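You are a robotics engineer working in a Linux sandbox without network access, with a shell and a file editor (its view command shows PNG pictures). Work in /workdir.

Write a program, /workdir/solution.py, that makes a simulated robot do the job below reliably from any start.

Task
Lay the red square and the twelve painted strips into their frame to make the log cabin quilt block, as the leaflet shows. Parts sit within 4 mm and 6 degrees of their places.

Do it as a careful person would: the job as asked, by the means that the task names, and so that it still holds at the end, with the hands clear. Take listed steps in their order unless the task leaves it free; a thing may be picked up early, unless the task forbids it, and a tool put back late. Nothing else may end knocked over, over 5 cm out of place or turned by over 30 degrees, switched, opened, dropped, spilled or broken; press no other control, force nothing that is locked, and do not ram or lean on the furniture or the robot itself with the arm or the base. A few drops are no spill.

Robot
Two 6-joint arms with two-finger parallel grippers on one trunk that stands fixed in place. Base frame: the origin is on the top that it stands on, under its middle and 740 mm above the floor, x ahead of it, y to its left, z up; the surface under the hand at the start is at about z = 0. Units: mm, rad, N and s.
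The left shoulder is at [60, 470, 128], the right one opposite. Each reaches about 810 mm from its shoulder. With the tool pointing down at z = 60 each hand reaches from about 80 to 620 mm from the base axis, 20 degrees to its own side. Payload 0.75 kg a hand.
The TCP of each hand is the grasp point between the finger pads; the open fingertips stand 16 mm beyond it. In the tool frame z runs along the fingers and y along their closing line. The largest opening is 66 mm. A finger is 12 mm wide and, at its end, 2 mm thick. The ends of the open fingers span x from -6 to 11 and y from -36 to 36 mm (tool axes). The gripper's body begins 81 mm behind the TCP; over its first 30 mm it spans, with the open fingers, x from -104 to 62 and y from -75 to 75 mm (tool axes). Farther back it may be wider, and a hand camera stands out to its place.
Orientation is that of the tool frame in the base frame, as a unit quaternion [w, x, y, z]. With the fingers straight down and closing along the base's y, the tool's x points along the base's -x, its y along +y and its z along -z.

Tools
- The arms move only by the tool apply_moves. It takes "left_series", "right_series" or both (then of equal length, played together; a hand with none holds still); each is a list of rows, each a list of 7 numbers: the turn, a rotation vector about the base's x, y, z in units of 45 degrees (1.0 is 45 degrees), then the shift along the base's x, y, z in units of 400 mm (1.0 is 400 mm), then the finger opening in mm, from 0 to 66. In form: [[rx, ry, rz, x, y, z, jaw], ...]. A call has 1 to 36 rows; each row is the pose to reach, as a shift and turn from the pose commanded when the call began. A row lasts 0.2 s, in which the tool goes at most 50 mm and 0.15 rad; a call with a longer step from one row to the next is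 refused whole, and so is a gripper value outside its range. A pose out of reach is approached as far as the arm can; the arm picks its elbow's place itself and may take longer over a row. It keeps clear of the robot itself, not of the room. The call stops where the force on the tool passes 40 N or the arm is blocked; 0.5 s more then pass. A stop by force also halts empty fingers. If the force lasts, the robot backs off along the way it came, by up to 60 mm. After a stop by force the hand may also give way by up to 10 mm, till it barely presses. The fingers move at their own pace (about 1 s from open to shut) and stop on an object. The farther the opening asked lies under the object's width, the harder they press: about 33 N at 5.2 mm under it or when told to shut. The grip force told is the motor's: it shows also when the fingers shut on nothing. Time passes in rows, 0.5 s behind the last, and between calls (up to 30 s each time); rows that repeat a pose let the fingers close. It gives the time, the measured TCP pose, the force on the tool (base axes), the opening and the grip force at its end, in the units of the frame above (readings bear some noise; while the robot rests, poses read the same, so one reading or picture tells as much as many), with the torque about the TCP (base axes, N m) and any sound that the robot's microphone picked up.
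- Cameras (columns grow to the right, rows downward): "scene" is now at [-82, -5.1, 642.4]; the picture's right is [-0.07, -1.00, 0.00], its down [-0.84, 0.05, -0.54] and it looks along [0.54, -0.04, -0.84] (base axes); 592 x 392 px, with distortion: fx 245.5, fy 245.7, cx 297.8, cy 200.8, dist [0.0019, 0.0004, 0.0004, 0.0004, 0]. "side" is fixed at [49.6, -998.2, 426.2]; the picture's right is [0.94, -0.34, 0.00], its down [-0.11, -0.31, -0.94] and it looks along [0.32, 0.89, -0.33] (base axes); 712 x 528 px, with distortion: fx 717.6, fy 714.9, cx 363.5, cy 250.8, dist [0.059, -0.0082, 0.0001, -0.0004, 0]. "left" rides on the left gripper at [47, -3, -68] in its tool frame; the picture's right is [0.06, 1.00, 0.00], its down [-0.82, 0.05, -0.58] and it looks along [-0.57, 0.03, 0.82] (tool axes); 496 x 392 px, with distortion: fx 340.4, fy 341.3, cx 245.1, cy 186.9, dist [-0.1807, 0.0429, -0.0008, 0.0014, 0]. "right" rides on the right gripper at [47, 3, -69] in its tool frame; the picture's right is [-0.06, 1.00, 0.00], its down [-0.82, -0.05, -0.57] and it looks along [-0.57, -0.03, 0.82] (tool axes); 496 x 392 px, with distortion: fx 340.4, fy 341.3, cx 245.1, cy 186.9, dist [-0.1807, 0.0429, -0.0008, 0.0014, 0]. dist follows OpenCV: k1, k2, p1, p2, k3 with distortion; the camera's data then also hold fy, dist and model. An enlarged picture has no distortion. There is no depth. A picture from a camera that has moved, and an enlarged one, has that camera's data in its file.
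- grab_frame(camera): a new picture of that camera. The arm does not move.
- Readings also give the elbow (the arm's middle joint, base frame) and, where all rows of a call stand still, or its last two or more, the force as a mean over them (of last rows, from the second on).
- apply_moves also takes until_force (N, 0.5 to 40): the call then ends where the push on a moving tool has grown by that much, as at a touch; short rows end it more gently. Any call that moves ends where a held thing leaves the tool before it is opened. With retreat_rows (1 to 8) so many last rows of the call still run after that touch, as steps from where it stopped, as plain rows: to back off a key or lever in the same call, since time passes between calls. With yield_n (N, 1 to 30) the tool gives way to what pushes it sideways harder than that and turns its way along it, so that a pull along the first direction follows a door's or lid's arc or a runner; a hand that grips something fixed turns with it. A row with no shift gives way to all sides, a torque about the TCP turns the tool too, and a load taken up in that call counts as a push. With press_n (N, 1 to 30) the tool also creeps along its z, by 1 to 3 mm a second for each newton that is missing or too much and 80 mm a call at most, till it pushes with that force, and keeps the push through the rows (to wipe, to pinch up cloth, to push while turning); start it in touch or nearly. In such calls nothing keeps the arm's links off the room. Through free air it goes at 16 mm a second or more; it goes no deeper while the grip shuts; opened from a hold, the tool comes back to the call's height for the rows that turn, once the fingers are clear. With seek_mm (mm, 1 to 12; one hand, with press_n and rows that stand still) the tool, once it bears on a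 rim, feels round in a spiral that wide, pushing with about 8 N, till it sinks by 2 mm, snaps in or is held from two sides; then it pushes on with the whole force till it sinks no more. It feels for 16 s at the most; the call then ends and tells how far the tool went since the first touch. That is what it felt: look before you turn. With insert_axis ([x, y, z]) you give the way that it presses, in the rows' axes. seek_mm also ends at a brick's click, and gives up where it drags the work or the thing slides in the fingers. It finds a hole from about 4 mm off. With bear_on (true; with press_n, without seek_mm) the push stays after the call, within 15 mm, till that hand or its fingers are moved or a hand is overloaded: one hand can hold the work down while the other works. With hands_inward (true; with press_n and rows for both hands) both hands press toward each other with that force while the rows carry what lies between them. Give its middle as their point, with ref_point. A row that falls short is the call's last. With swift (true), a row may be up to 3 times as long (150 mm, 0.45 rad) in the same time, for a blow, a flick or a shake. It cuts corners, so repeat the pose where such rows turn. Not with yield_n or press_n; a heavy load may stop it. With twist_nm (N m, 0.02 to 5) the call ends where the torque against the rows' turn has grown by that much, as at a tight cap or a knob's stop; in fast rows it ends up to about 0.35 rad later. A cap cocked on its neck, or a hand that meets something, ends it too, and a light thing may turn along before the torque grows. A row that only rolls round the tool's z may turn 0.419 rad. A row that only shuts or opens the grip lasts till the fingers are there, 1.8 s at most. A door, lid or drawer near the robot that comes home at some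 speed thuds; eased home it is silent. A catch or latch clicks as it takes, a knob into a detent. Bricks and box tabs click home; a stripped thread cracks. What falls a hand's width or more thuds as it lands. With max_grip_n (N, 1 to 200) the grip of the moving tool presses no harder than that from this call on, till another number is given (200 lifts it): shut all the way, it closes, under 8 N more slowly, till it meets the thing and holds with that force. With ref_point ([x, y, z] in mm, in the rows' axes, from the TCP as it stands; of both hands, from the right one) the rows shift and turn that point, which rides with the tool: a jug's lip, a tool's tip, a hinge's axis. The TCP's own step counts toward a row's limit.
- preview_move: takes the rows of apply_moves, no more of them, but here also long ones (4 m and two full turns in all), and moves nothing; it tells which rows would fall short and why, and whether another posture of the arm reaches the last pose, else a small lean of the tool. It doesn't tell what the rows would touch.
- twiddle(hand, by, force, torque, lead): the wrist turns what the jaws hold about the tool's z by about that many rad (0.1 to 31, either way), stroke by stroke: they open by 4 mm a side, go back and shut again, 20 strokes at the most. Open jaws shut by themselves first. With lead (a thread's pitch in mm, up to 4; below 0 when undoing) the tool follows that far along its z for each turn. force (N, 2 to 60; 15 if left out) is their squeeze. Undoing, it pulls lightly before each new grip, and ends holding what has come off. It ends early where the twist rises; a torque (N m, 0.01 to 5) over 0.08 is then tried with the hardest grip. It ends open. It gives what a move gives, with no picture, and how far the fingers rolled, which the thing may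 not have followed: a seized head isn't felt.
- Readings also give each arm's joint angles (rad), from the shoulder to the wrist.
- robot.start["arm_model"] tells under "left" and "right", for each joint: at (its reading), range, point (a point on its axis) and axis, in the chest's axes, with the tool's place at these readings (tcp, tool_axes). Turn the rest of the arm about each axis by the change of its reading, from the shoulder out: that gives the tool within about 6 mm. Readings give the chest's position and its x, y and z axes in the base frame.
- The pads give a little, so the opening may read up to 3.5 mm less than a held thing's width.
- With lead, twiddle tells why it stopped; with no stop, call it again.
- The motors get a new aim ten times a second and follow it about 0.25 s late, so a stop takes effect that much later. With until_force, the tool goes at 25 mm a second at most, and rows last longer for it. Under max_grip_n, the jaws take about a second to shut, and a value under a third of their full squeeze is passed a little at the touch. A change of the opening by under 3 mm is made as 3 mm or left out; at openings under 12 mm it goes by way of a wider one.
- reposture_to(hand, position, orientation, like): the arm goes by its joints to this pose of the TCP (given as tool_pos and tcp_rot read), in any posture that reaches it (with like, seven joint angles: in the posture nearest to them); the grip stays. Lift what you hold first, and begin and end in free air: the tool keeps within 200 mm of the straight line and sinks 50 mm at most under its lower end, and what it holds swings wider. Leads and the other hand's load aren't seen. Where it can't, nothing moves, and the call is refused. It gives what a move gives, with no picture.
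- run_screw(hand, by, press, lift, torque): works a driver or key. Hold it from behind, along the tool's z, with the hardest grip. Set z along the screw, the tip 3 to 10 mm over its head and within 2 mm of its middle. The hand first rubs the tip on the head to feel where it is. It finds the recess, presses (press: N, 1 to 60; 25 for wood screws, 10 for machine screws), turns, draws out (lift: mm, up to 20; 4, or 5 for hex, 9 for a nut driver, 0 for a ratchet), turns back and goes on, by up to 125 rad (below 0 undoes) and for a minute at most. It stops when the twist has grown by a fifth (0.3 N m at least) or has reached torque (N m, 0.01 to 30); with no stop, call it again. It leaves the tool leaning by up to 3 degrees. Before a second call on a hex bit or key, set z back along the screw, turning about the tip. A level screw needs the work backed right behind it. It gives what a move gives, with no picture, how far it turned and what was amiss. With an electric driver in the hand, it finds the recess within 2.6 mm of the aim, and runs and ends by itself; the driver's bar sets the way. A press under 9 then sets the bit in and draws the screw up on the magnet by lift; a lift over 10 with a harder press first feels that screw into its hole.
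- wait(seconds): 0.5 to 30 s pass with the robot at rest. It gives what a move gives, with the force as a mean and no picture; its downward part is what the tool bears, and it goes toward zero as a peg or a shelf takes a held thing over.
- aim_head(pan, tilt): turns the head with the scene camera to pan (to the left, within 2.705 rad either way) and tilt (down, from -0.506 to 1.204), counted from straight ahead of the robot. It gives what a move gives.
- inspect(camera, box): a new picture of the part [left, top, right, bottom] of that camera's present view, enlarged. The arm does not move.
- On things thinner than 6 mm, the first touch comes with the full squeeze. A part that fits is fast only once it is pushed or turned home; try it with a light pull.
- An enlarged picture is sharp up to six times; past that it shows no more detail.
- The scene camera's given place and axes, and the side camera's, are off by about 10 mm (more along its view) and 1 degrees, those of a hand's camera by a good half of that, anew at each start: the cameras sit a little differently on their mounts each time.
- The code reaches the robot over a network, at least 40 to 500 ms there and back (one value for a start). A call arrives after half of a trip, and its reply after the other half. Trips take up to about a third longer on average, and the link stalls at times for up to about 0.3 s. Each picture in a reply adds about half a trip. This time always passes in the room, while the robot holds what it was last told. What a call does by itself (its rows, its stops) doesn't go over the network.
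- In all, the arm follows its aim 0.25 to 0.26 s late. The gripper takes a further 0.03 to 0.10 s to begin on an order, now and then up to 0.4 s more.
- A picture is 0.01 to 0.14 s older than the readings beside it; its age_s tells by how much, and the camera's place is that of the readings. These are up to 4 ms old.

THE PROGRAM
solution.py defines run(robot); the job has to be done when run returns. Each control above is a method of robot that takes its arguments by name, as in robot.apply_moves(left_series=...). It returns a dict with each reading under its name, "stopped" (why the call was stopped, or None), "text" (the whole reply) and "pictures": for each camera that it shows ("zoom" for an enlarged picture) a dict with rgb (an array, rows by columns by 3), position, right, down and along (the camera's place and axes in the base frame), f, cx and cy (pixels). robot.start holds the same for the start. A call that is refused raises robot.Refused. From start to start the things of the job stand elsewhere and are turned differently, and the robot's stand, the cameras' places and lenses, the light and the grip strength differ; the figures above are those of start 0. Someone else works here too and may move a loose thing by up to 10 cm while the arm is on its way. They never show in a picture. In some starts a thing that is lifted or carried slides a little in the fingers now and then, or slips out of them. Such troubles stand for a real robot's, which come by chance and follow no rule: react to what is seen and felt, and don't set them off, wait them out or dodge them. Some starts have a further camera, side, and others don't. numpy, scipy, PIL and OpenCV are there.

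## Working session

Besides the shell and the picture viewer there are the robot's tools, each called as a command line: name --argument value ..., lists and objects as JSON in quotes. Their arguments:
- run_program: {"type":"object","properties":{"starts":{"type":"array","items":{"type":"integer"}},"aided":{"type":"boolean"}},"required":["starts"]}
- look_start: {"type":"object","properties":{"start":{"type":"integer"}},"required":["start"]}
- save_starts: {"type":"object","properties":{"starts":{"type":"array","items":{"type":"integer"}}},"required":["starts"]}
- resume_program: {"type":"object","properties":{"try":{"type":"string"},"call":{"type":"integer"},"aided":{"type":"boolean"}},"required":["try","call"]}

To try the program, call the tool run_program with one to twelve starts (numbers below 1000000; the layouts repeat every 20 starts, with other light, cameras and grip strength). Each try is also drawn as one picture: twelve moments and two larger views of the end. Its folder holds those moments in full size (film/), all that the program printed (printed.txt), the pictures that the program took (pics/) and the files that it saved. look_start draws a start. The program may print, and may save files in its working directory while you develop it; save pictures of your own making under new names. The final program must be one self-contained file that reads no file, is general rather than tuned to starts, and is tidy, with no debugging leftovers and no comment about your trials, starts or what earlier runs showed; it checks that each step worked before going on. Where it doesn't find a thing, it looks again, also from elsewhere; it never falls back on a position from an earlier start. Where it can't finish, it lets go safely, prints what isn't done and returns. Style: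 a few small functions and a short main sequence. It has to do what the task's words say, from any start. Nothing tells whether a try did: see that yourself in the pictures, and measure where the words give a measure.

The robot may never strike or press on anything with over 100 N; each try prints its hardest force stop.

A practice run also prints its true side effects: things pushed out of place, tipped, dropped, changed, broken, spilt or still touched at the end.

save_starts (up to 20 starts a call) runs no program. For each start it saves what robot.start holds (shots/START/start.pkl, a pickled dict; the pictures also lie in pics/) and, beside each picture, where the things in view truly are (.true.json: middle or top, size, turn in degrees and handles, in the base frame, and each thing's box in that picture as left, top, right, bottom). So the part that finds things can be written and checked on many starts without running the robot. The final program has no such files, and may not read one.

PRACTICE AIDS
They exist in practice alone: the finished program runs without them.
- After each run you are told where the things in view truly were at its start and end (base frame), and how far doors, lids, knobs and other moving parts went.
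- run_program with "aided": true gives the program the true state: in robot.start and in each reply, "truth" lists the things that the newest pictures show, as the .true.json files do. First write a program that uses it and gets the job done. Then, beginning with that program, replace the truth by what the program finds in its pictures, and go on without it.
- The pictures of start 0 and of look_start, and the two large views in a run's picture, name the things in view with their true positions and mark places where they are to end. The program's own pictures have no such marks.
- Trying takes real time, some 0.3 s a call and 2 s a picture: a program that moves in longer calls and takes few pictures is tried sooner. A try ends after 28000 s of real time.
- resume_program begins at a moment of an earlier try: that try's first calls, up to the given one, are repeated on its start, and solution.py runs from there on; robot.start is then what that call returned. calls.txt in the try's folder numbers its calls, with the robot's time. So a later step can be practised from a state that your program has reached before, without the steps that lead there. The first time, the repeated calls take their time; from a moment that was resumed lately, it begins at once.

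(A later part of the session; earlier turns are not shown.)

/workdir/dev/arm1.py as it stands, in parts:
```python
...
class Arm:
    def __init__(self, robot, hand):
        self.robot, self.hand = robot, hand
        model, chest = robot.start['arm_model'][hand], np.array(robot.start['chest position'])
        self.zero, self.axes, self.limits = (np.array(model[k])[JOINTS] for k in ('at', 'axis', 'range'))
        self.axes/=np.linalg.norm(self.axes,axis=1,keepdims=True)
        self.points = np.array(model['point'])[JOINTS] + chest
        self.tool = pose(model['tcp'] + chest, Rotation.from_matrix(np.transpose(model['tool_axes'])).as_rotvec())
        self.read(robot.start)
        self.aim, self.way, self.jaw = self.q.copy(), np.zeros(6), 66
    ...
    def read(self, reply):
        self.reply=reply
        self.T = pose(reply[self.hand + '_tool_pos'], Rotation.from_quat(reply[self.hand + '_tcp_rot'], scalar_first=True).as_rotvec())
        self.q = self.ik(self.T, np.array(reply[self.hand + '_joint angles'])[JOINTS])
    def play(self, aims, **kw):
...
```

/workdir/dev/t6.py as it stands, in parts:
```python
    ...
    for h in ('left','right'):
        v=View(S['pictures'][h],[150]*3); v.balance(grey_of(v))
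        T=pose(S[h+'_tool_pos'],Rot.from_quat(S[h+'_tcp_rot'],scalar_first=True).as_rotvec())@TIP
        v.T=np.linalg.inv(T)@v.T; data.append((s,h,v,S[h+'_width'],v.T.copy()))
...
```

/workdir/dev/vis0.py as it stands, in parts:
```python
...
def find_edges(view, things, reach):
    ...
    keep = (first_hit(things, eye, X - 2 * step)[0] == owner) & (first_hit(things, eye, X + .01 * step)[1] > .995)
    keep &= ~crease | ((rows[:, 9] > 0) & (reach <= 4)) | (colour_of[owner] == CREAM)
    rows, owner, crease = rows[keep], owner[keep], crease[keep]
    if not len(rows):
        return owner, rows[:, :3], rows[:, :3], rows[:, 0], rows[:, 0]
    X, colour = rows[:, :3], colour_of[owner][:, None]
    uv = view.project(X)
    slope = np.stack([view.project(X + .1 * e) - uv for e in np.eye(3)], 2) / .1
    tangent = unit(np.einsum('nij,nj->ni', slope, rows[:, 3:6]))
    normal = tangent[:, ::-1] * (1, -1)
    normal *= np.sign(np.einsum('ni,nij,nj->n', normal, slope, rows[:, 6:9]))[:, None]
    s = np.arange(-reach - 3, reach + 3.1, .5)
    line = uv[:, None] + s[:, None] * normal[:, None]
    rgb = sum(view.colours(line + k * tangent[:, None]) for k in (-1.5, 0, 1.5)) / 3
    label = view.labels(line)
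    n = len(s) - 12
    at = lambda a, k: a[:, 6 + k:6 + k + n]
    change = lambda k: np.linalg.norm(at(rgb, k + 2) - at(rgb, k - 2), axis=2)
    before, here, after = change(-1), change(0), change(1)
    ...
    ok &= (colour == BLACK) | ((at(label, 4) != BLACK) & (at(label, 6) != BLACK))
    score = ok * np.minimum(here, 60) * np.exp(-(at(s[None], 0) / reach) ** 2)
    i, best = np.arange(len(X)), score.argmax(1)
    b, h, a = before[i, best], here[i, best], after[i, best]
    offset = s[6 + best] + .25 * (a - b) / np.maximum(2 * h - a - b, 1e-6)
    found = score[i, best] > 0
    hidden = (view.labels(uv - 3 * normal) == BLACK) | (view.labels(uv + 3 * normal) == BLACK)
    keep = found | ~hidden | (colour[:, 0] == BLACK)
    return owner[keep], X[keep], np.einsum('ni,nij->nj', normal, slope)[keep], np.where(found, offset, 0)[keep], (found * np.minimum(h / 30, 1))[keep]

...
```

```bash
mkdir -p /workdir/src; cd /workdir; cat > src/main.py <<'EOF'
"""Lays the red square and the twelve strips into their frame as a log cabin block.

The scene camera finds the parts. The hand cameras measure them closely and calibrate the arms on the way.
Each strip is held by its upper edge, lowered beside its place, slid up to the block and let go.
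Poses are 4 x 4 matrices in the base frame; units are mm and rad.
"""
from itertools import combinations, product

import cv2
import numpy as np
from scipy.linalg import block_diag
from scipy.spatial import ConvexHull

DEG = np.pi / 180
WIDE, THICK = 22, 15                    # cross-section of a strip
TABLE, BOARD, FLOOR = 0, 13, 23         # heights of the table, the board and the frame's floor
RIM = 9                                 # the frame's wall above its floor
DEPTH = 6                               # how far the fingertips reach down a part's sides
CRUISE = 80                             # height of the fingertips on the way
RELAY = (120, 0)                        # bare table within the reach of both arms

RED, CREAM, TEAL, YELLOW, BLUE, PINK, PURPLE, BROWN, BLACK = range(1, 10)
HSV_RANGES = {                          # in a picture balanced so that the board is grey 150
    BLACK: ((0, 360), (0, .3), (0, 88)),
    BROWN: ((352, 392), (.17, .75), (25, 165)),
    CREAM: ((0, 360), (0, .13), (198, 999)),
    RED: ((338, 364), (.48, 1), (45, 999)),
    PINK: ((288, 338), (.12, .7), (60, 999)),
    PURPLE: ((238, 288), (.17, 1), (35, 999)),
    BLUE: ((204, 238), (.32, 1), (45, 999)),
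    TEAL: ((165, 204), (.32, 1), (40, 999)),
    YELLOW: ((44, 70), (.4, 1), (70, 999))}


class Setback(Exception):
    """A step did not work; the scene has to be looked at anew."""


# ---------------------------------------------------------------- geometry

def pose(shift=(0, 0, 0), turn=(0, 0, 0)):
    T = np.eye(4)
    T[:3, :3] = cv2.Rodrigues(np.array(turn, float))[0]
    T[:3, 3] = shift
    return T


def spin(angle):
    return pose(turn=(0, 0, angle))


def inv(T):
    return np.linalg.inv(T)


def apply(T, X):
    return X @ T[:3, :3].T + T[:3, 3]


def moved(T, step):
    """T shifted by step[:3] and turned about its own origin by step[3:], in base axes."""
    out = pose(T[:3, 3] + step[:3], step[3:])
    out[:3, :3] = out[:3, :3] @ T[:3, :3]
    return out


def between(A, B):
    """The step that moves pose A to pose B."""
    return np.concatenate([B[:3, 3] - A[:3, 3], cv2.Rodrigues(B[:3, :3] @ A[:3, :3].T)[0].ravel()])


def at_height(T, z):
    return pose((0, 0, z - T[2, 3])) @ T


def heading(T):
    return np.arctan2(T[1, 0], T[0, 0])


def unit(v):
    return v / np.linalg.norm(v, axis=-1, keepdims=True)


def slack(across, turn, up=0, tilt=0):
    """How far a pose may be off, in mm and degrees."""
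    return np.array([across, across, up, tilt * DEG, tilt * DEG, turn * DEG])


class Solid:
    """A convex body with points along its longer edges."""

    def __init__(self, corners, spacing=3, shortest=3):
        self.corners = corners = np.array(corners, float)
        self.planes = np.unique(ConvexHull(corners).equations.round(5) + 0, axis=0)
        touches = abs(corners @ self.planes[:, :3].T + self.planes[:, 3]) < .02
        rows = []
        for f, g in combinations(range(len(self.planes)), 2):
            ends = corners[touches[:, f] & touches[:, g]]
            if len(ends) == 2 and (length := np.linalg.norm(ends[1] - ends[0])) > shortest:
                along = (ends[1] - ends[0]) / length
                rows += [[*(ends[0] + s * along), *along, f, g]
                         for s in np.linspace(1.5, length - 1.5, int(length / spacing) + 1)]
        rows = np.array(rows)
        self.points, self.along, self.faces = rows[:, :3], rows[:, 3:6], rows[:, 6:].astype(int)

    def entry(self, eye, X):
        """Where the rays from the eye (0) through the points X (1) enter the body."""
        start = self.planes[:, :3] @ eye + self.planes[:, 3]
        slope = (X - eye) @ self.planes[:, :3].T
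        t = -start / np.where(abs(slope) < 1e-9, 1e-9, slope)
        enter, leave = np.where(slope < 0, t, 0).max(1), np.where(slope >= 0, t, np.inf).min(1)
        return np.where(enter < leave, enter, np.inf)


class Thing:
    """A painted thing with its pose T (None while unknown) and the share of its edges that a picture bore out."""

    def __init__(self, name, colour, solids, T=None):
        self.name, self.colour, self.solids, self.T = name, colour, solids, T
        self.slack, self.match, self.seen = slack(0, 0), 0, 0

    def corners(self, T=None):
        return apply(self.T if T is None else T, np.concatenate([s.corners for s in self.solids]))


class Piece(Thing):
    """A part of the block; place is its pose in the frame, with x along it and y away from the middle."""

    def __init__(self, name, colour, size, place):
        self.size, self.place, self.laid = np.array([*size, THICK]), place, False
        half = self.size / 2 - .3
        super().__init__(name, colour, [Solid(list(product(*zip(-half, half))))])
        self.turns = [spin(k * np.pi / 2) for k in ((0, 1, 2, 3) if size[0] == size[1] else (0, 2))]


def make_pieces():
    """The leaflet's order: the square, then round it by the right, far, left and near side."""
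    pieces = [Piece('red square', RED, (2 * WIDE, 2 * WIDE), pose((0, 0, THICK / 2)))]
    low, high = np.full(2, -WIDE), np.full(2, WIDE)
    paints = dict(cream=CREAM, teal=TEAL, yellow=YELLOW, blue=BLUE, pink=PINK, purple=PURPLE)
    for k, (paint, kind) in enumerate(product(paints, ('short', 'long'))):
        out = np.array([(0, -1), (1, 0), (0, 1), (-1, 0)][k % 4])
        middle = (low + high + out * (high - low + WIDE)) / 2
        place = pose((*middle, THICK / 2), (0, 0, np.arctan2(-out[0], out[1])))
        pieces.append(Piece(f'{kind} {paint} strip', paints[paint], ((high - low) @ abs(out[::-1]), WIDE), place))
        low, high = low + WIDE * np.minimum(out, 0), high + WIDE * np.maximum(out, 0)
    return pieces


def make_frame():
    """Four mitred bars with a chamfer on the inside; the origin is the middle of the floor."""
    profile = (88.5, 0), (88.5, RIM - 2), (90.5, RIM), (104.5, RIM), (104.5, 0)
    bar = np.array([(r, side * r, z) for r, z in profile for side in (1, -1)])
    return Thing('frame', BROWN, [Solid(apply(spin(k * np.pi / 2), bar), 4, 100) for k in range(4)])


def make_fingers(opening):
    """The outline of the fingers' ends; the origin lies between their tips."""
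    wedge = [(x, y, 0) for x in (-4.5, 4.5) for y in (0, 5)] + [(x, y, -18) for x in (-11.1, 8.2) for y in (1.9, 12.7)]
    wedge = np.add(wedge, (0, opening / 2, 0))
    return Thing('fingers', BLACK, [Solid(wedge * (1, side, 1), .7, 6) for side in (1, -1)], np.eye(4))


# ---------------------------------------------------------------- pictures

class View:
    """A picture with its camera's pose T and a colour label for each pixel."""

    def __init__(self, picture, grey=None):
        self.f = np.array([picture['f'], picture.get('fy', picture['f'])])
        self.centre = np.array([picture['cx'], picture['cy']])
        self.dist = picture.get('dist', np.zeros(5))
        axes = np.transpose([picture['right'], picture['down'], picture['along']])
        self.T = pose(picture['position'], cv2.Rodrigues(axes)[0])
        self.raw = cv2.GaussianBlur(picture['rgb'].astype(np.float32), (0, 0), .7)
        self.size = np.array(self.raw.shape[1::-1])
        self.grey = self.board_colour() if grey is None else grey
        rgb = self.raw * (150 / self.grey).astype(np.float32)
        self.rgb = np.where(self.raw > 248, rgb.max(2, keepdims=True), rgb)
        self.label = self.classify()

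    def board_colour(self):
        """The commonest tint on the board."""
        uv = self.project(np.array(list(product(range(205, 550, 5), range(-420, 320, 5), [BOARD]))))
        u, v = uv[self.inside(uv)].astype(int).T
        rgb = self.raw[v, u]
        rgb = rgb[rgb.sum(1) > .6 * np.percentile(rgb.sum(1), 70)]
        tint = rgb / rgb.sum(1, keepdims=True)
        for _ in range(3):
            away = np.linalg.norm(tint - np.median(tint, 0), axis=1)
            rgb, tint = (a[away < np.percentile(away, 75)] for a in (rgb, tint))
        return np.median(rgb, 0)

    def classify(self):
        hue, sat, val = cv2.split(cv2.cvtColor(self.rgb, cv2.COLOR_RGB2HSV))
        label = np.zeros(hue.shape, np.uint8)
        for colour, (h, s, v) in HSV_RANGES.items():
            label[((hue - h[0]) % 360 <= h[1] - h[0]) & (s[0] <= sat) & (sat <= s[1]) & (v[0] <= val) & (val <= v[1])] = colour
        black = (label == BLACK).astype(np.uint8)
        robot = cv2.dilate(cv2.morphologyEx(black, cv2.MORPH_OPEN, np.ones((13, 13))), np.ones((17, 17)))
        return np.where(black > robot, 0, label)

    def project(self, X):
        X = (X - self.T[:3, 3]) @ self.T[:3, :3]
        x, y = np.clip(X[..., :2] / np.maximum(X[..., 2:], 1), -1.6, 1.6).T
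        k1, k2, p1, p2, _ = self.dist
        r = x * x + y * y
        gain = 1 + k1 * r + k2 * r * r
        bent = x * gain + 2 * p1 * x * y + p2 * (r + 2 * x * x), y * gain + p1 * (r + 2 * y * y) + 2 * p2 * x * y
        return np.array(bent).T * self.f + self.centre

    def inside(self, uv, margin=1):
        return ((uv >= margin) & (uv <= self.size - 1 - margin)).all(-1)

    def labels(self, uv):
        u, v = np.moveaxis(np.clip(uv.round().astype(int), 0, self.size - 1), -1, 0)
        return self.label[v, u]

    def colours(self, uv):
        return cv2.remap(self.rgb, uv.astype(np.float32), None, cv2.INTER_LINEAR, borderMode=cv2.BORDER_REPLICATE)

    def shows(self, thing):
        return any(self.inside(self.project(apply(thing.T, s.points)), 4).any() for s in thing.solids)

    def blank(self, thing):
        """Marks what the thing covers as hidden."""
        hull = cv2.convexHull(self.project(apply(thing.T, thing.solids[0].points)).round().astype(np.int32))
        cv2.fillConvexPoly(self.label, hull, BLACK)


def first_hit(things, eye, X):
    """For each ray from the eye through X: which thing it meets first (-1 for none), and where."""
    nearest, who = np.full(len(X), np.inf), np.full(len(X), -1)
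    for i, thing in enumerate(things):
        back = inv(thing.T)
        for solid in thing.solids:
            t = solid.entry(apply(back, eye), apply(back, X))
            who[t < nearest] = i
            nearest = np.minimum(nearest, t)
    return who, nearest


def outline(view, thing):
    """Points on a thing's silhouette and round its top: place, direction, way outward, whether on the top."""
    rows = []
    for solid in thing.solids:
        X, along = apply(thing.T, solid.points), solid.along @ thing.T[:3, :3].T
        normals = solid.planes[solid.faces, :3] @ thing.T[:3, :3].T
        sight = unit(X - view.T[:3, 3])
        facing = (normals * sight[:, None]).sum(2) < 0
        top = facing & (normals[..., 2] > .72) & (thing.colour < BROWN)
        keep = (top.any(1) | ((facing.sum(1) == 1) & (thing.colour != CREAM))) & view.inside(view.project(X), 4)
        own = np.where(top.any(1), top.argmax(1), facing.argmax(1))
        face, other = normals[np.arange(len(X)), own], normals[np.arange(len(X)), 1 - own]
        leaving = other - face * (other * face).sum(1, keepdims=True)
        out = unit(np.cross(along, sight))
        out *= np.sign((out * leaving).sum(1, keepdims=True))
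        rows.append(np.c_[X, along, out, top.any(1)][keep])
    return np.concatenate(rows)


def expected_edges(view, things, others, fine):
    """The outline points that nothing hides: owner, outline row, and whether the same paint goes on beyond."""
    eye, everything = view.T[:3, 3], things + others
    parts = [outline(view, thing) for thing in things]
    owner, rows = np.repeat(range(len(parts)), [len(p) for p in parts]), np.concatenate(parts)
    paint = np.array([thing.colour for thing in everything] + [0])
    X = rows[:, :3]
    pixel = rows[:, 6:9] * np.linalg.norm(X - eye, axis=1, keepdims=True) / view.f[0]
    who, where = (a.reshape(3, -1) for a in first_hit(everything, eye, np.r_[X + 2 * pixel, X - 2 * pixel, X + .01 * pixel]))
    crease = paint[who[0]] == paint[owner]
    keep = (who[1] == owner) & (where[2] > .995) & (~crease | ((rows[:, 9] > 0) & fine) | (paint[owner] == CREAM))
    return owner[keep], rows[keep], crease[keep]


def step_along(view, line, tangent, colour, crease, s):
    """Where, at the places s on each line, the paint ends, and how clearly."""
    rgb = sum(view.colours(line + k * tangent[:, None]) for k in (-1.5, 0, 1.5)) / 3
    label, count = view.labels(line), len(s) - 12

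    def at(a, k):
        return a[:, 6 + k:6 + k + count]

    before, here, after = (np.linalg.norm(at(rgb, k + 2) - at(rgb, k - 2), axis=2) for k in (-1, 0, 1))
    ok = (here >= before) & (here > after) & (here > 10) & (at(label, -4) == colour) & view.inside(at(line, 0), 3)
    ok &= np.where(crease & (colour != CREAM), at(rgb, -3).sum(2) > at(rgb, 3).sum(2), at(label, 4) != colour)
    ok &= (colour == BLACK) | ((at(label, 4) != BLACK) & (at(label, 6) != BLACK))
    score = ok * np.minimum(here, 60) * np.exp(-(s[6:-6] / s[-7]) ** 2)
    i, best = np.arange(len(line)), score.argmax(1)
    before, here, after, found = before[i, best], here[i, best], after[i, best], score[i, best] > 0
    offset = s[6 + best] + .25 * (after - before) / np.maximum(2 * here - after - before, 1e-6)
    return found * offset, found * np.minimum(here / 30, 1)


def find_edges(view, things, others, reach):
    """Seeks each expected edge point within reach (px): owner, place, px per mm across the edge, offset, weight."""
    owner, rows, crease = expected_edges(view, things, others, reach <= 4)
    X = rows[:, :3]
    if not len(X):
        return owner, X, X, X[:, 0], X[:, 0]
    uv, colour = view.project(X), np.array([thing.colour for thing in things])[owner]
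    slope = np.stack([view.project(X + .1 * axis) - uv for axis in np.eye(3)], 2) / .1
    tangent = unit(np.einsum('nij,nj->ni', slope, rows[:, 3:6]))
    normal = tangent[:, ::-1] * (1, -1)
    normal *= np.sign(np.einsum('ni,nij,nj->n', normal, slope, rows[:, 6:9]))[:, None]
    s = np.arange(-reach - 3, reach + 3.1, .5)
    offset, weight = step_along(view, uv[:, None] + s[:, None] * normal[:, None], tangent, colour[:, None], crease[:, None], s)
    hidden = (view.labels(uv - 3 * normal) == BLACK) | (view.labels(uv + 3 * normal) == BLACK)
    keep = (weight > 0) | ~hidden | (colour == BLACK)
    return [a[keep] for a in (owner, X, np.einsum('ni,nij->nj', normal, slope), offset, weight)]


def fit(view, things, reaches, others=(), camera=np.zeros((6, 6))):
    """Moves the things (within their slack) and the camera (within that covariance) onto the picture's edges.

    The others only hide edges. Returns the camera's remaining covariance.
    """
    root = block_diag(*[np.diag(t.slack + 1e-7) for t in things], np.linalg.cholesky(camera + 1e-14 * np.eye(6)))
    movers = things + [view]
    priors = [m.T for m in movers]
    for reach in reaches:
        owner, X, slope, offset, weight = find_edges(view, things, list(others), reach)
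        origins = np.array([m.T[:3, 3] for m in movers])
        J = np.zeros((len(X), len(movers), 6))
        J[np.arange(len(X)), owner] = np.c_[slope, np.cross(X - origins[owner], slope)]
        J[:, -1] = -np.c_[slope, np.cross(X - origins[-1], slope)]
        J = J.reshape(len(X), len(root)) @ root
        away = np.linalg.solve(root, np.concatenate([between(T, m.T) for T, m in zip(priors, movers)]))
        step = np.zeros(len(root))
        for scale in (reach, reach / 2, reach / 4, reach / 4):
            trust = weight / (1 + ((offset - J @ step) / scale) ** 2) / 4
            H = J.T * trust @ J + np.eye(len(root))
            step = np.linalg.solve(H, J.T @ (trust * offset) - away)
        for mover, part in zip(movers, (root @ step).reshape(-1, 6)):
            mover.T = moved(mover.T, part)
    good = (weight > 0) & (abs(offset - J @ step) < 1.2)
    for i, thing in enumerate(things):
        thing.seen = good[owner == i].sum()
        thing.match = thing.seen / max(1, (owner == i).sum())
    return (root @ np.linalg.solve(H, root.T))[-6:, -6:]


def swing(view, things, span=54):
    """Turns a poorly known camera until the things roughly cover their colours in the picture."""
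    solids = [(t, s, s.corners.mean(0)) for t in things for s in t.solids]
    X = np.concatenate([apply(t.T, middle + .8 * (s.points[::5] - middle)) for t, s, middle in solids])
    colour = np.concatenate([np.full(len(s.points[::5]), t.colour) for t, s, _ in solids])
    near = view.inside(view.project(X), -span)
    uv, colour = view.project(X[near]) - view.centre, colour[near]
    shifts = np.array(list(product(range(-span, span + 1, 3), repeat=2)))
    best = (-np.inf,)
    for roll, zoom in product(np.arange(-8, 9, 2) * DEG, (.92, 1, 1.08)):
        spun = zoom * uv @ spin(roll)[:2, :2].T + view.centre + shifts[:, None]
        seen = view.labels(spun)
        score = (view.inside(spun) * np.where(seen == colour, 1, np.where(seen == BLACK, 0, -.5))).sum(1)
        best = max(best, (score.max(), roll, zoom, *shifts[score.argmax()]))
    _, roll, zoom, du, dv = best
    depth = np.median(np.linalg.norm(X[near] - view.T[:3, 3], axis=1))
    view.T = view.T @ pose((0, 0, depth * (1 - 1 / zoom)), (dv / view.f[0], -du / view.f[0], -roll))


def search(views, thing, others):
    """Lays the thing's shape on its colour as seen from above; returns the best flat pose, or None."""
    level = FLOOR + 5 if thing.colour == BROWN else BOARD + (THICK if thing.colour == CREAM else THICK / 2)
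    grid = np.moveaxis(np.mgrid[40:590:2, -660:560:2, level:level + 1][..., 0], 0, -1)
    paint = np.zeros(grid.shape[:2], np.float32)
    for view in views:
        uv = view.project(grid)
        hits = view.inside(uv) & (view.labels(uv) == thing.colour)
        hits[hits] = first_hit([t for t in others if t.colour == thing.colour], view.T[:3, 3], grid[hits])[0] < 0
        paint[hits] = 1
    paint, best = cv2.GaussianBlur(paint, (0, 0), 2), (.3, None)
    for angle in np.arange(-45, 45 if thing.colour in (RED, BROWN) else 135, 4) * DEG:
        shape = np.zeros((161, 161), np.float32)
        for solid in thing.solids:
            corners = apply(spin(angle), solid.corners)[:, 1::-1] / 2 + 80
            cv2.fillConvexPoly(shape, cv2.convexHull(corners.round().astype(np.int32)), 1)
        _, score, _, (j, i) = cv2.minMaxLoc(cv2.filter2D(paint, -1, shape / shape.sum(), borderType=cv2.BORDER_CONSTANT))
        if score > best[0]:
            best = score, pose(grid[i, j], (0, 0, angle))
    return best[1]


def pin_down(view, piece, others, reach):
    """Finds how a piece lies near its supposed pose: flat on one of the surfaces, or tilted, or on its side."""
    reaches, eye, ray = (reach, reach / 2, 4, 2.5, 2.5), view.T[:3, 3], piece.T[:3, 3] - view.T[:3, 3]
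    flat, results = pose(piece.T[:3, 3], (0, 0, heading(piece.T))), []

    def attempt(T, room, bonus):
        piece.T, piece.slack = T, room
        fit(view, [piece], reaches, others)
        results.append((piece.match + bonus, piece.match, piece.seen, piece.T, room / 4))

    attempt(piece.T, slack(8, 8, 8, 8), 0)
    for level in (BOARD, FLOOR, TABLE):
        middle = eye + ray * (level + THICK / 2 - eye[2]) / ray[2]
        attempt(pose(middle, (0, 0, heading(flat))), slack(8, 8), .08 if level == BOARD else .06)
    if max(result[0] for result in results) < .9:
        for roll, pitch in (25, 0), (-25, 0), (0, 20), (0, -20), (90, 0):
            attempt(flat @ pose(turn=(roll * DEG, pitch * DEG, 0)), slack(8, 8, 8, 8), 0)
    _, piece.match, piece.seen, piece.T, piece.slack = max(results, key=lambda result: result[0])
    return piece.match > .6 and piece.seen > 15


# ---------------------------------------------------------------- arms

class Arm:
    """An arm that is moved by its true fingertip pose: it makes up for joint friction and calibrates itself."""

    JOINTS = [0, 1, 3, 4, 5, 6]
    FRICTION = np.array([5.5, 11, 6, 1.6, 1.5, 4.5]) / 1000     # how far a joint stays behind its aim
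    FINEST = np.array([1.6, 2.2, 3, 1.5, 1.5, 4]) / 1000        # the least step worth asking of it

    def __init__(self, robot, hand):
        self.robot, self.hand, self.side = robot, hand, 1 if hand == 'left' else -1
        model, chest = robot.start['arm_model'][hand], np.array(robot.start['chest position'])
        self.zero, axes, self.limits, points = (np.array(model[k])[self.JOINTS] for k in ('at', 'axis', 'range', 'point'))
        self.axes, self.points = unit(axes), points + chest
        self.tool = pose(model['tcp'] + chest, cv2.Rodrigues(np.transpose(model['tool_axes']))[0])
        self.read(robot.start)
        self.sag, self.way = np.array([0, 0, .023, 0, 0, 0]), np.zeros(6)
        self.aim, self.jaw, self.held, self.hold, self.parked = self.q - self.sag, 66, None, None, False
        self.offsets, self.base, self.tip, self.fix = np.zeros(6), np.eye(4), pose((3.5, 0, 17)), np.zeros(6)
        self.doubt = np.diag(np.r_[np.full(6, .04), slack(10, 1, 3, .3), slack(2, .5, 2, .5)] ** 2)
        self.find_mount()

    def find_mount(self):
        """Measures from the fingers' outline where the camera sits."""
        view = View(self.robot.start['pictures'][self.hand])
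        view.T = inv(self.where()) @ view.T
        fit(view, [make_fingers(self.width)], (45, 25, 12, 6, 3, 2.5), camera=np.diag(slack(8, .3, 8, .3) ** 2))
        self.mount, self.grey = view.T, view.grey

    def forward(self, q):
        """The tool's pose at these joint angles, and its Jacobian."""
        T, axes, points = np.eye(4), [], []
        for axis, point, angle in zip(self.axes, self.points, q - self.zero):
            axes.append(T[:3, :3] @ axis)
            points.append(apply(T, point))
            turn = pose(turn=axis * angle)
            turn[:3, 3] = point - apply(turn, point)
            T = T @ turn
        T = T @ self.tool
        return T, np.c_[np.cross(axes, T[:3, 3] - points), axes].T

    def inverse(self, goal, q):
        for _ in range(15):
            T, J = self.forward(q)
            step = np.linalg.solve(J, between(T, goal))
            q = q + step / max(1, abs(step).max() / .4)
            q[2] = max(q[2], .1)
            if abs(step).max() < 1e-4:
                break
        return q

    def where(self):
        """The true pose of the fingertips."""
        return moved(self.base @ self.forward(self.q + self.offsets)[0] @ self.tip, self.fix)

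    def joints_for(self, T):
        """The joint readings that put the fingertips at T."""
        goal = inv(self.base) @ moved(T, -self.fix) @ inv(self.tip)
        x, y, _ = goal[:3, 3] - self.points[0]
        waist = -self.side * np.arctan2(y, x)
        roll = waist + self.side * np.arctan2(-T[0, 1], T[1, 1])
        q = self.inverse(goal, np.array([waist, .3, 1.2, 0, 1.5, roll])) - self.offsets
        q[5] = (q[5] + np.pi) % (2 * np.pi) - np.pi
        return q

    def strain(self, T):
        """How awkward it is to work at T and above it; infinite out of reach or too near the things behind the board."""
        body = apply(T, np.array(list(product((-108, 60), (-75, 75), (-98, -128)))))
        if (body[:, 0] > 585 + .7 * body[:, 2]).any() or body[:, 2].min() < 22:
            return np.inf
        low, high = self.joints_for(T), self.joints_for(at_height(T, CRUISE))
        if low[2] < .4 or high[2] < .22 or (low < self.limits[:, 0] + .15).any() or (low > self.limits[:, 1] - .15).any():
            return np.inf
        return 8 * max(0, .6 - low[2]) + .1 * abs(low[5])

    def read(self, reply):
        w, *xyz = reply[self.hand + '_tcp_rot']
        T = pose(reply[self.hand + '_tool_pos'], unit(np.array(xyz)) * 2 * np.arctan2(np.linalg.norm(xyz), w))
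        self.q = self.inverse(T, np.array(reply[self.hand + '_joint angles'])[self.JOINTS])
        self.width = reply[self.hand + '_width']

    def play(self, aims):
        """Sends joint aims as rows; a stop is a setback."""
        for first in range(0, len(aims), 36):
            start, part = self.forward(self.aim)[0], aims[first:first + 36]
            steps = [between(start, self.forward(q)[0]) for q in part]
            rows = [np.r_[step[3:] / (45 * DEG), step[:3] / 400, self.jaw].tolist() for step in steps]
            reply = self.robot.apply_moves(**{self.hand + '_series': rows})
            self.read(reply)
            self.aim = part[-1]
            if reply['stopped']:
                self.aim = self.q - self.sag + self.way * self.FRICTION
                raise Setback(f'the {self.hand} arm stopped: {reply["stopped"]}')

    def line_to(self, goal):
        """Joint angles along a straight line with a soft start and end."""
        start, end = self.forward(self.q)[0][:3, 3], self.forward(goal)[0][:3, 3]
        length, turn = np.linalg.norm(end - start), abs(goal - self.q) @ (.5, .2, .2, 1, .5, 1)
        count, path = int(max(length / 27, turn / .08, np.sqrt(length / 3))) + 1, [self.q]
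        for share in (1 - np.cos(np.linspace(0, np.pi, count + 1)[1:])) / 2:
            q = self.q + share * (goal - self.q)
            T = self.forward(q)[0]
            T[:3, 3] = start + share * (end - start)
            path.append(self.inverse(T, q))
        return np.array(path)

    def step_to(self, goal):
        """One move, with each joint's aim led by its friction; the wrist makes up for joints that stay."""
        stay = abs(goal - self.q) < self.FINEST
        J = self.forward(goal)[1] * np.array([1, 1, 1, 120, 120, 120])[:, None]
        rest = np.where(stay, goal - self.q, 0)
        goal = goal - rest
        goal[3:5] += np.linalg.lstsq(J[:, 3:5], J @ rest, rcond=None)[0]
        path = self.line_to(goal)
        apart = abs(goal - path) > self.FINEST
        active, last = apart.any(0), len(path) - 1 - apart[::-1].argmax(0)
        self.way = np.where(active, np.sign(goal - path[last, range(6)]), self.way)
        aims = np.where(active, path[1:] - self.sag + self.way * self.FRICTION, self.aim)
        self.play([*aims, aims[-1]])
        gain = np.where(abs(goal - path[0]) > .1, 1, .6)
        self.sag = np.clip(self.sag + active * gain * (self.q - goal), -.07, .07)

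    def move(self, T, within=None, tries=6):
        """Goes to T; with a tolerance, corrects until the fingertips are that near. Returns the miss in mm."""
        goal, self.parked = self.joints_for(T), False
        for _ in range(tries if within else 1):
            self.step_to(goal)
            error = between(self.where(), T)
            miss = np.linalg.norm(error * (1, 1, .8, 50, 50, 50))
            if within and miss < within:
                break
        return miss

    def set_jaw(self, opening):
        self.jaw = opening
        self.play([self.aim] * 2)

    def rise(self):
        if self.where()[2, 3] < CRUISE - 15:
            self.move(at_height(self.where(), CRUISE))

    def park(self):
        if not self.parked:
            self.rise()
            self.move(pose((320, 450 * self.side, 220), (0, np.pi, 0)))
            self.parked = True

    def view(self):
        view = View(self.robot.grab_frame(camera=self.hand)['pictures'][self.hand], self.grey)
        view.T = self.where() @ self.mount
        return view

    def sensitivity(self):
        """How the camera's pose changes with the joint offsets, the base and the tip."""
        def shifted(point):
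            return np.block([[np.eye(3), np.cross(point - camera, np.eye(3)).T], [np.zeros((3, 3)), np.eye(3)]])

        tip, (tool, J) = self.where(), self.forward(self.q + self.offsets)
        camera = (tip @ self.mount)[:3, 3]
        return np.c_[shifted(tool[:3, 3]) @ J, shifted(np.zeros(3)), shifted(tip[:3, 3]) @ np.kron(np.eye(2), tip[:3, :3])]

    def sight(self, view, things):
        """Fits the picture to the things and learns from it where the arm truly is (a Kalman update)."""
        self.fix, G = np.zeros(6), self.sensitivity()
        prior = G @ self.doubt @ G.T + np.diag(slack(.6, .25, .6, .25) ** 2)
        view.T = expected = self.where() @ self.mount
        if np.trace(prior[:3, :3]) > 15 ** 2:
            swing(view, things)
        things = [thing for thing in things if view.shows(thing)]
        before = [(thing.T, thing.slack) for thing in things]
        for thing in things:
            thing.slack = thing.slack if np.trace(prior[:3, :3]) < 15 ** 2 else thing.slack
        left = fit(view, things, (18, 10, 6, 4, 2.5, 2.5), camera=prior)
        for thing, (T, room) in zip(things, before):
            if thing.match < .5:
                thing.T = T
        if sum(thing.seen for thing in things if thing.match > .6) < 40:
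            view.T = expected
            return False
        gain = self.doubt @ G.T @ np.linalg.inv(prior)
        change = gain @ between(expected, view.T)
        self.doubt = self.doubt - gain @ (prior - left) @ gain.T
        self.offsets = self.offsets + change[:6]
        self.base, self.tip = pose(change[6:9], change[9:12]) @ self.base, self.tip @ pose(change[12:15], change[15:])
        self.fix = between(self.where(), view.T @ inv(self.mount))
        return True
EOF
```

```text
(no output)
```

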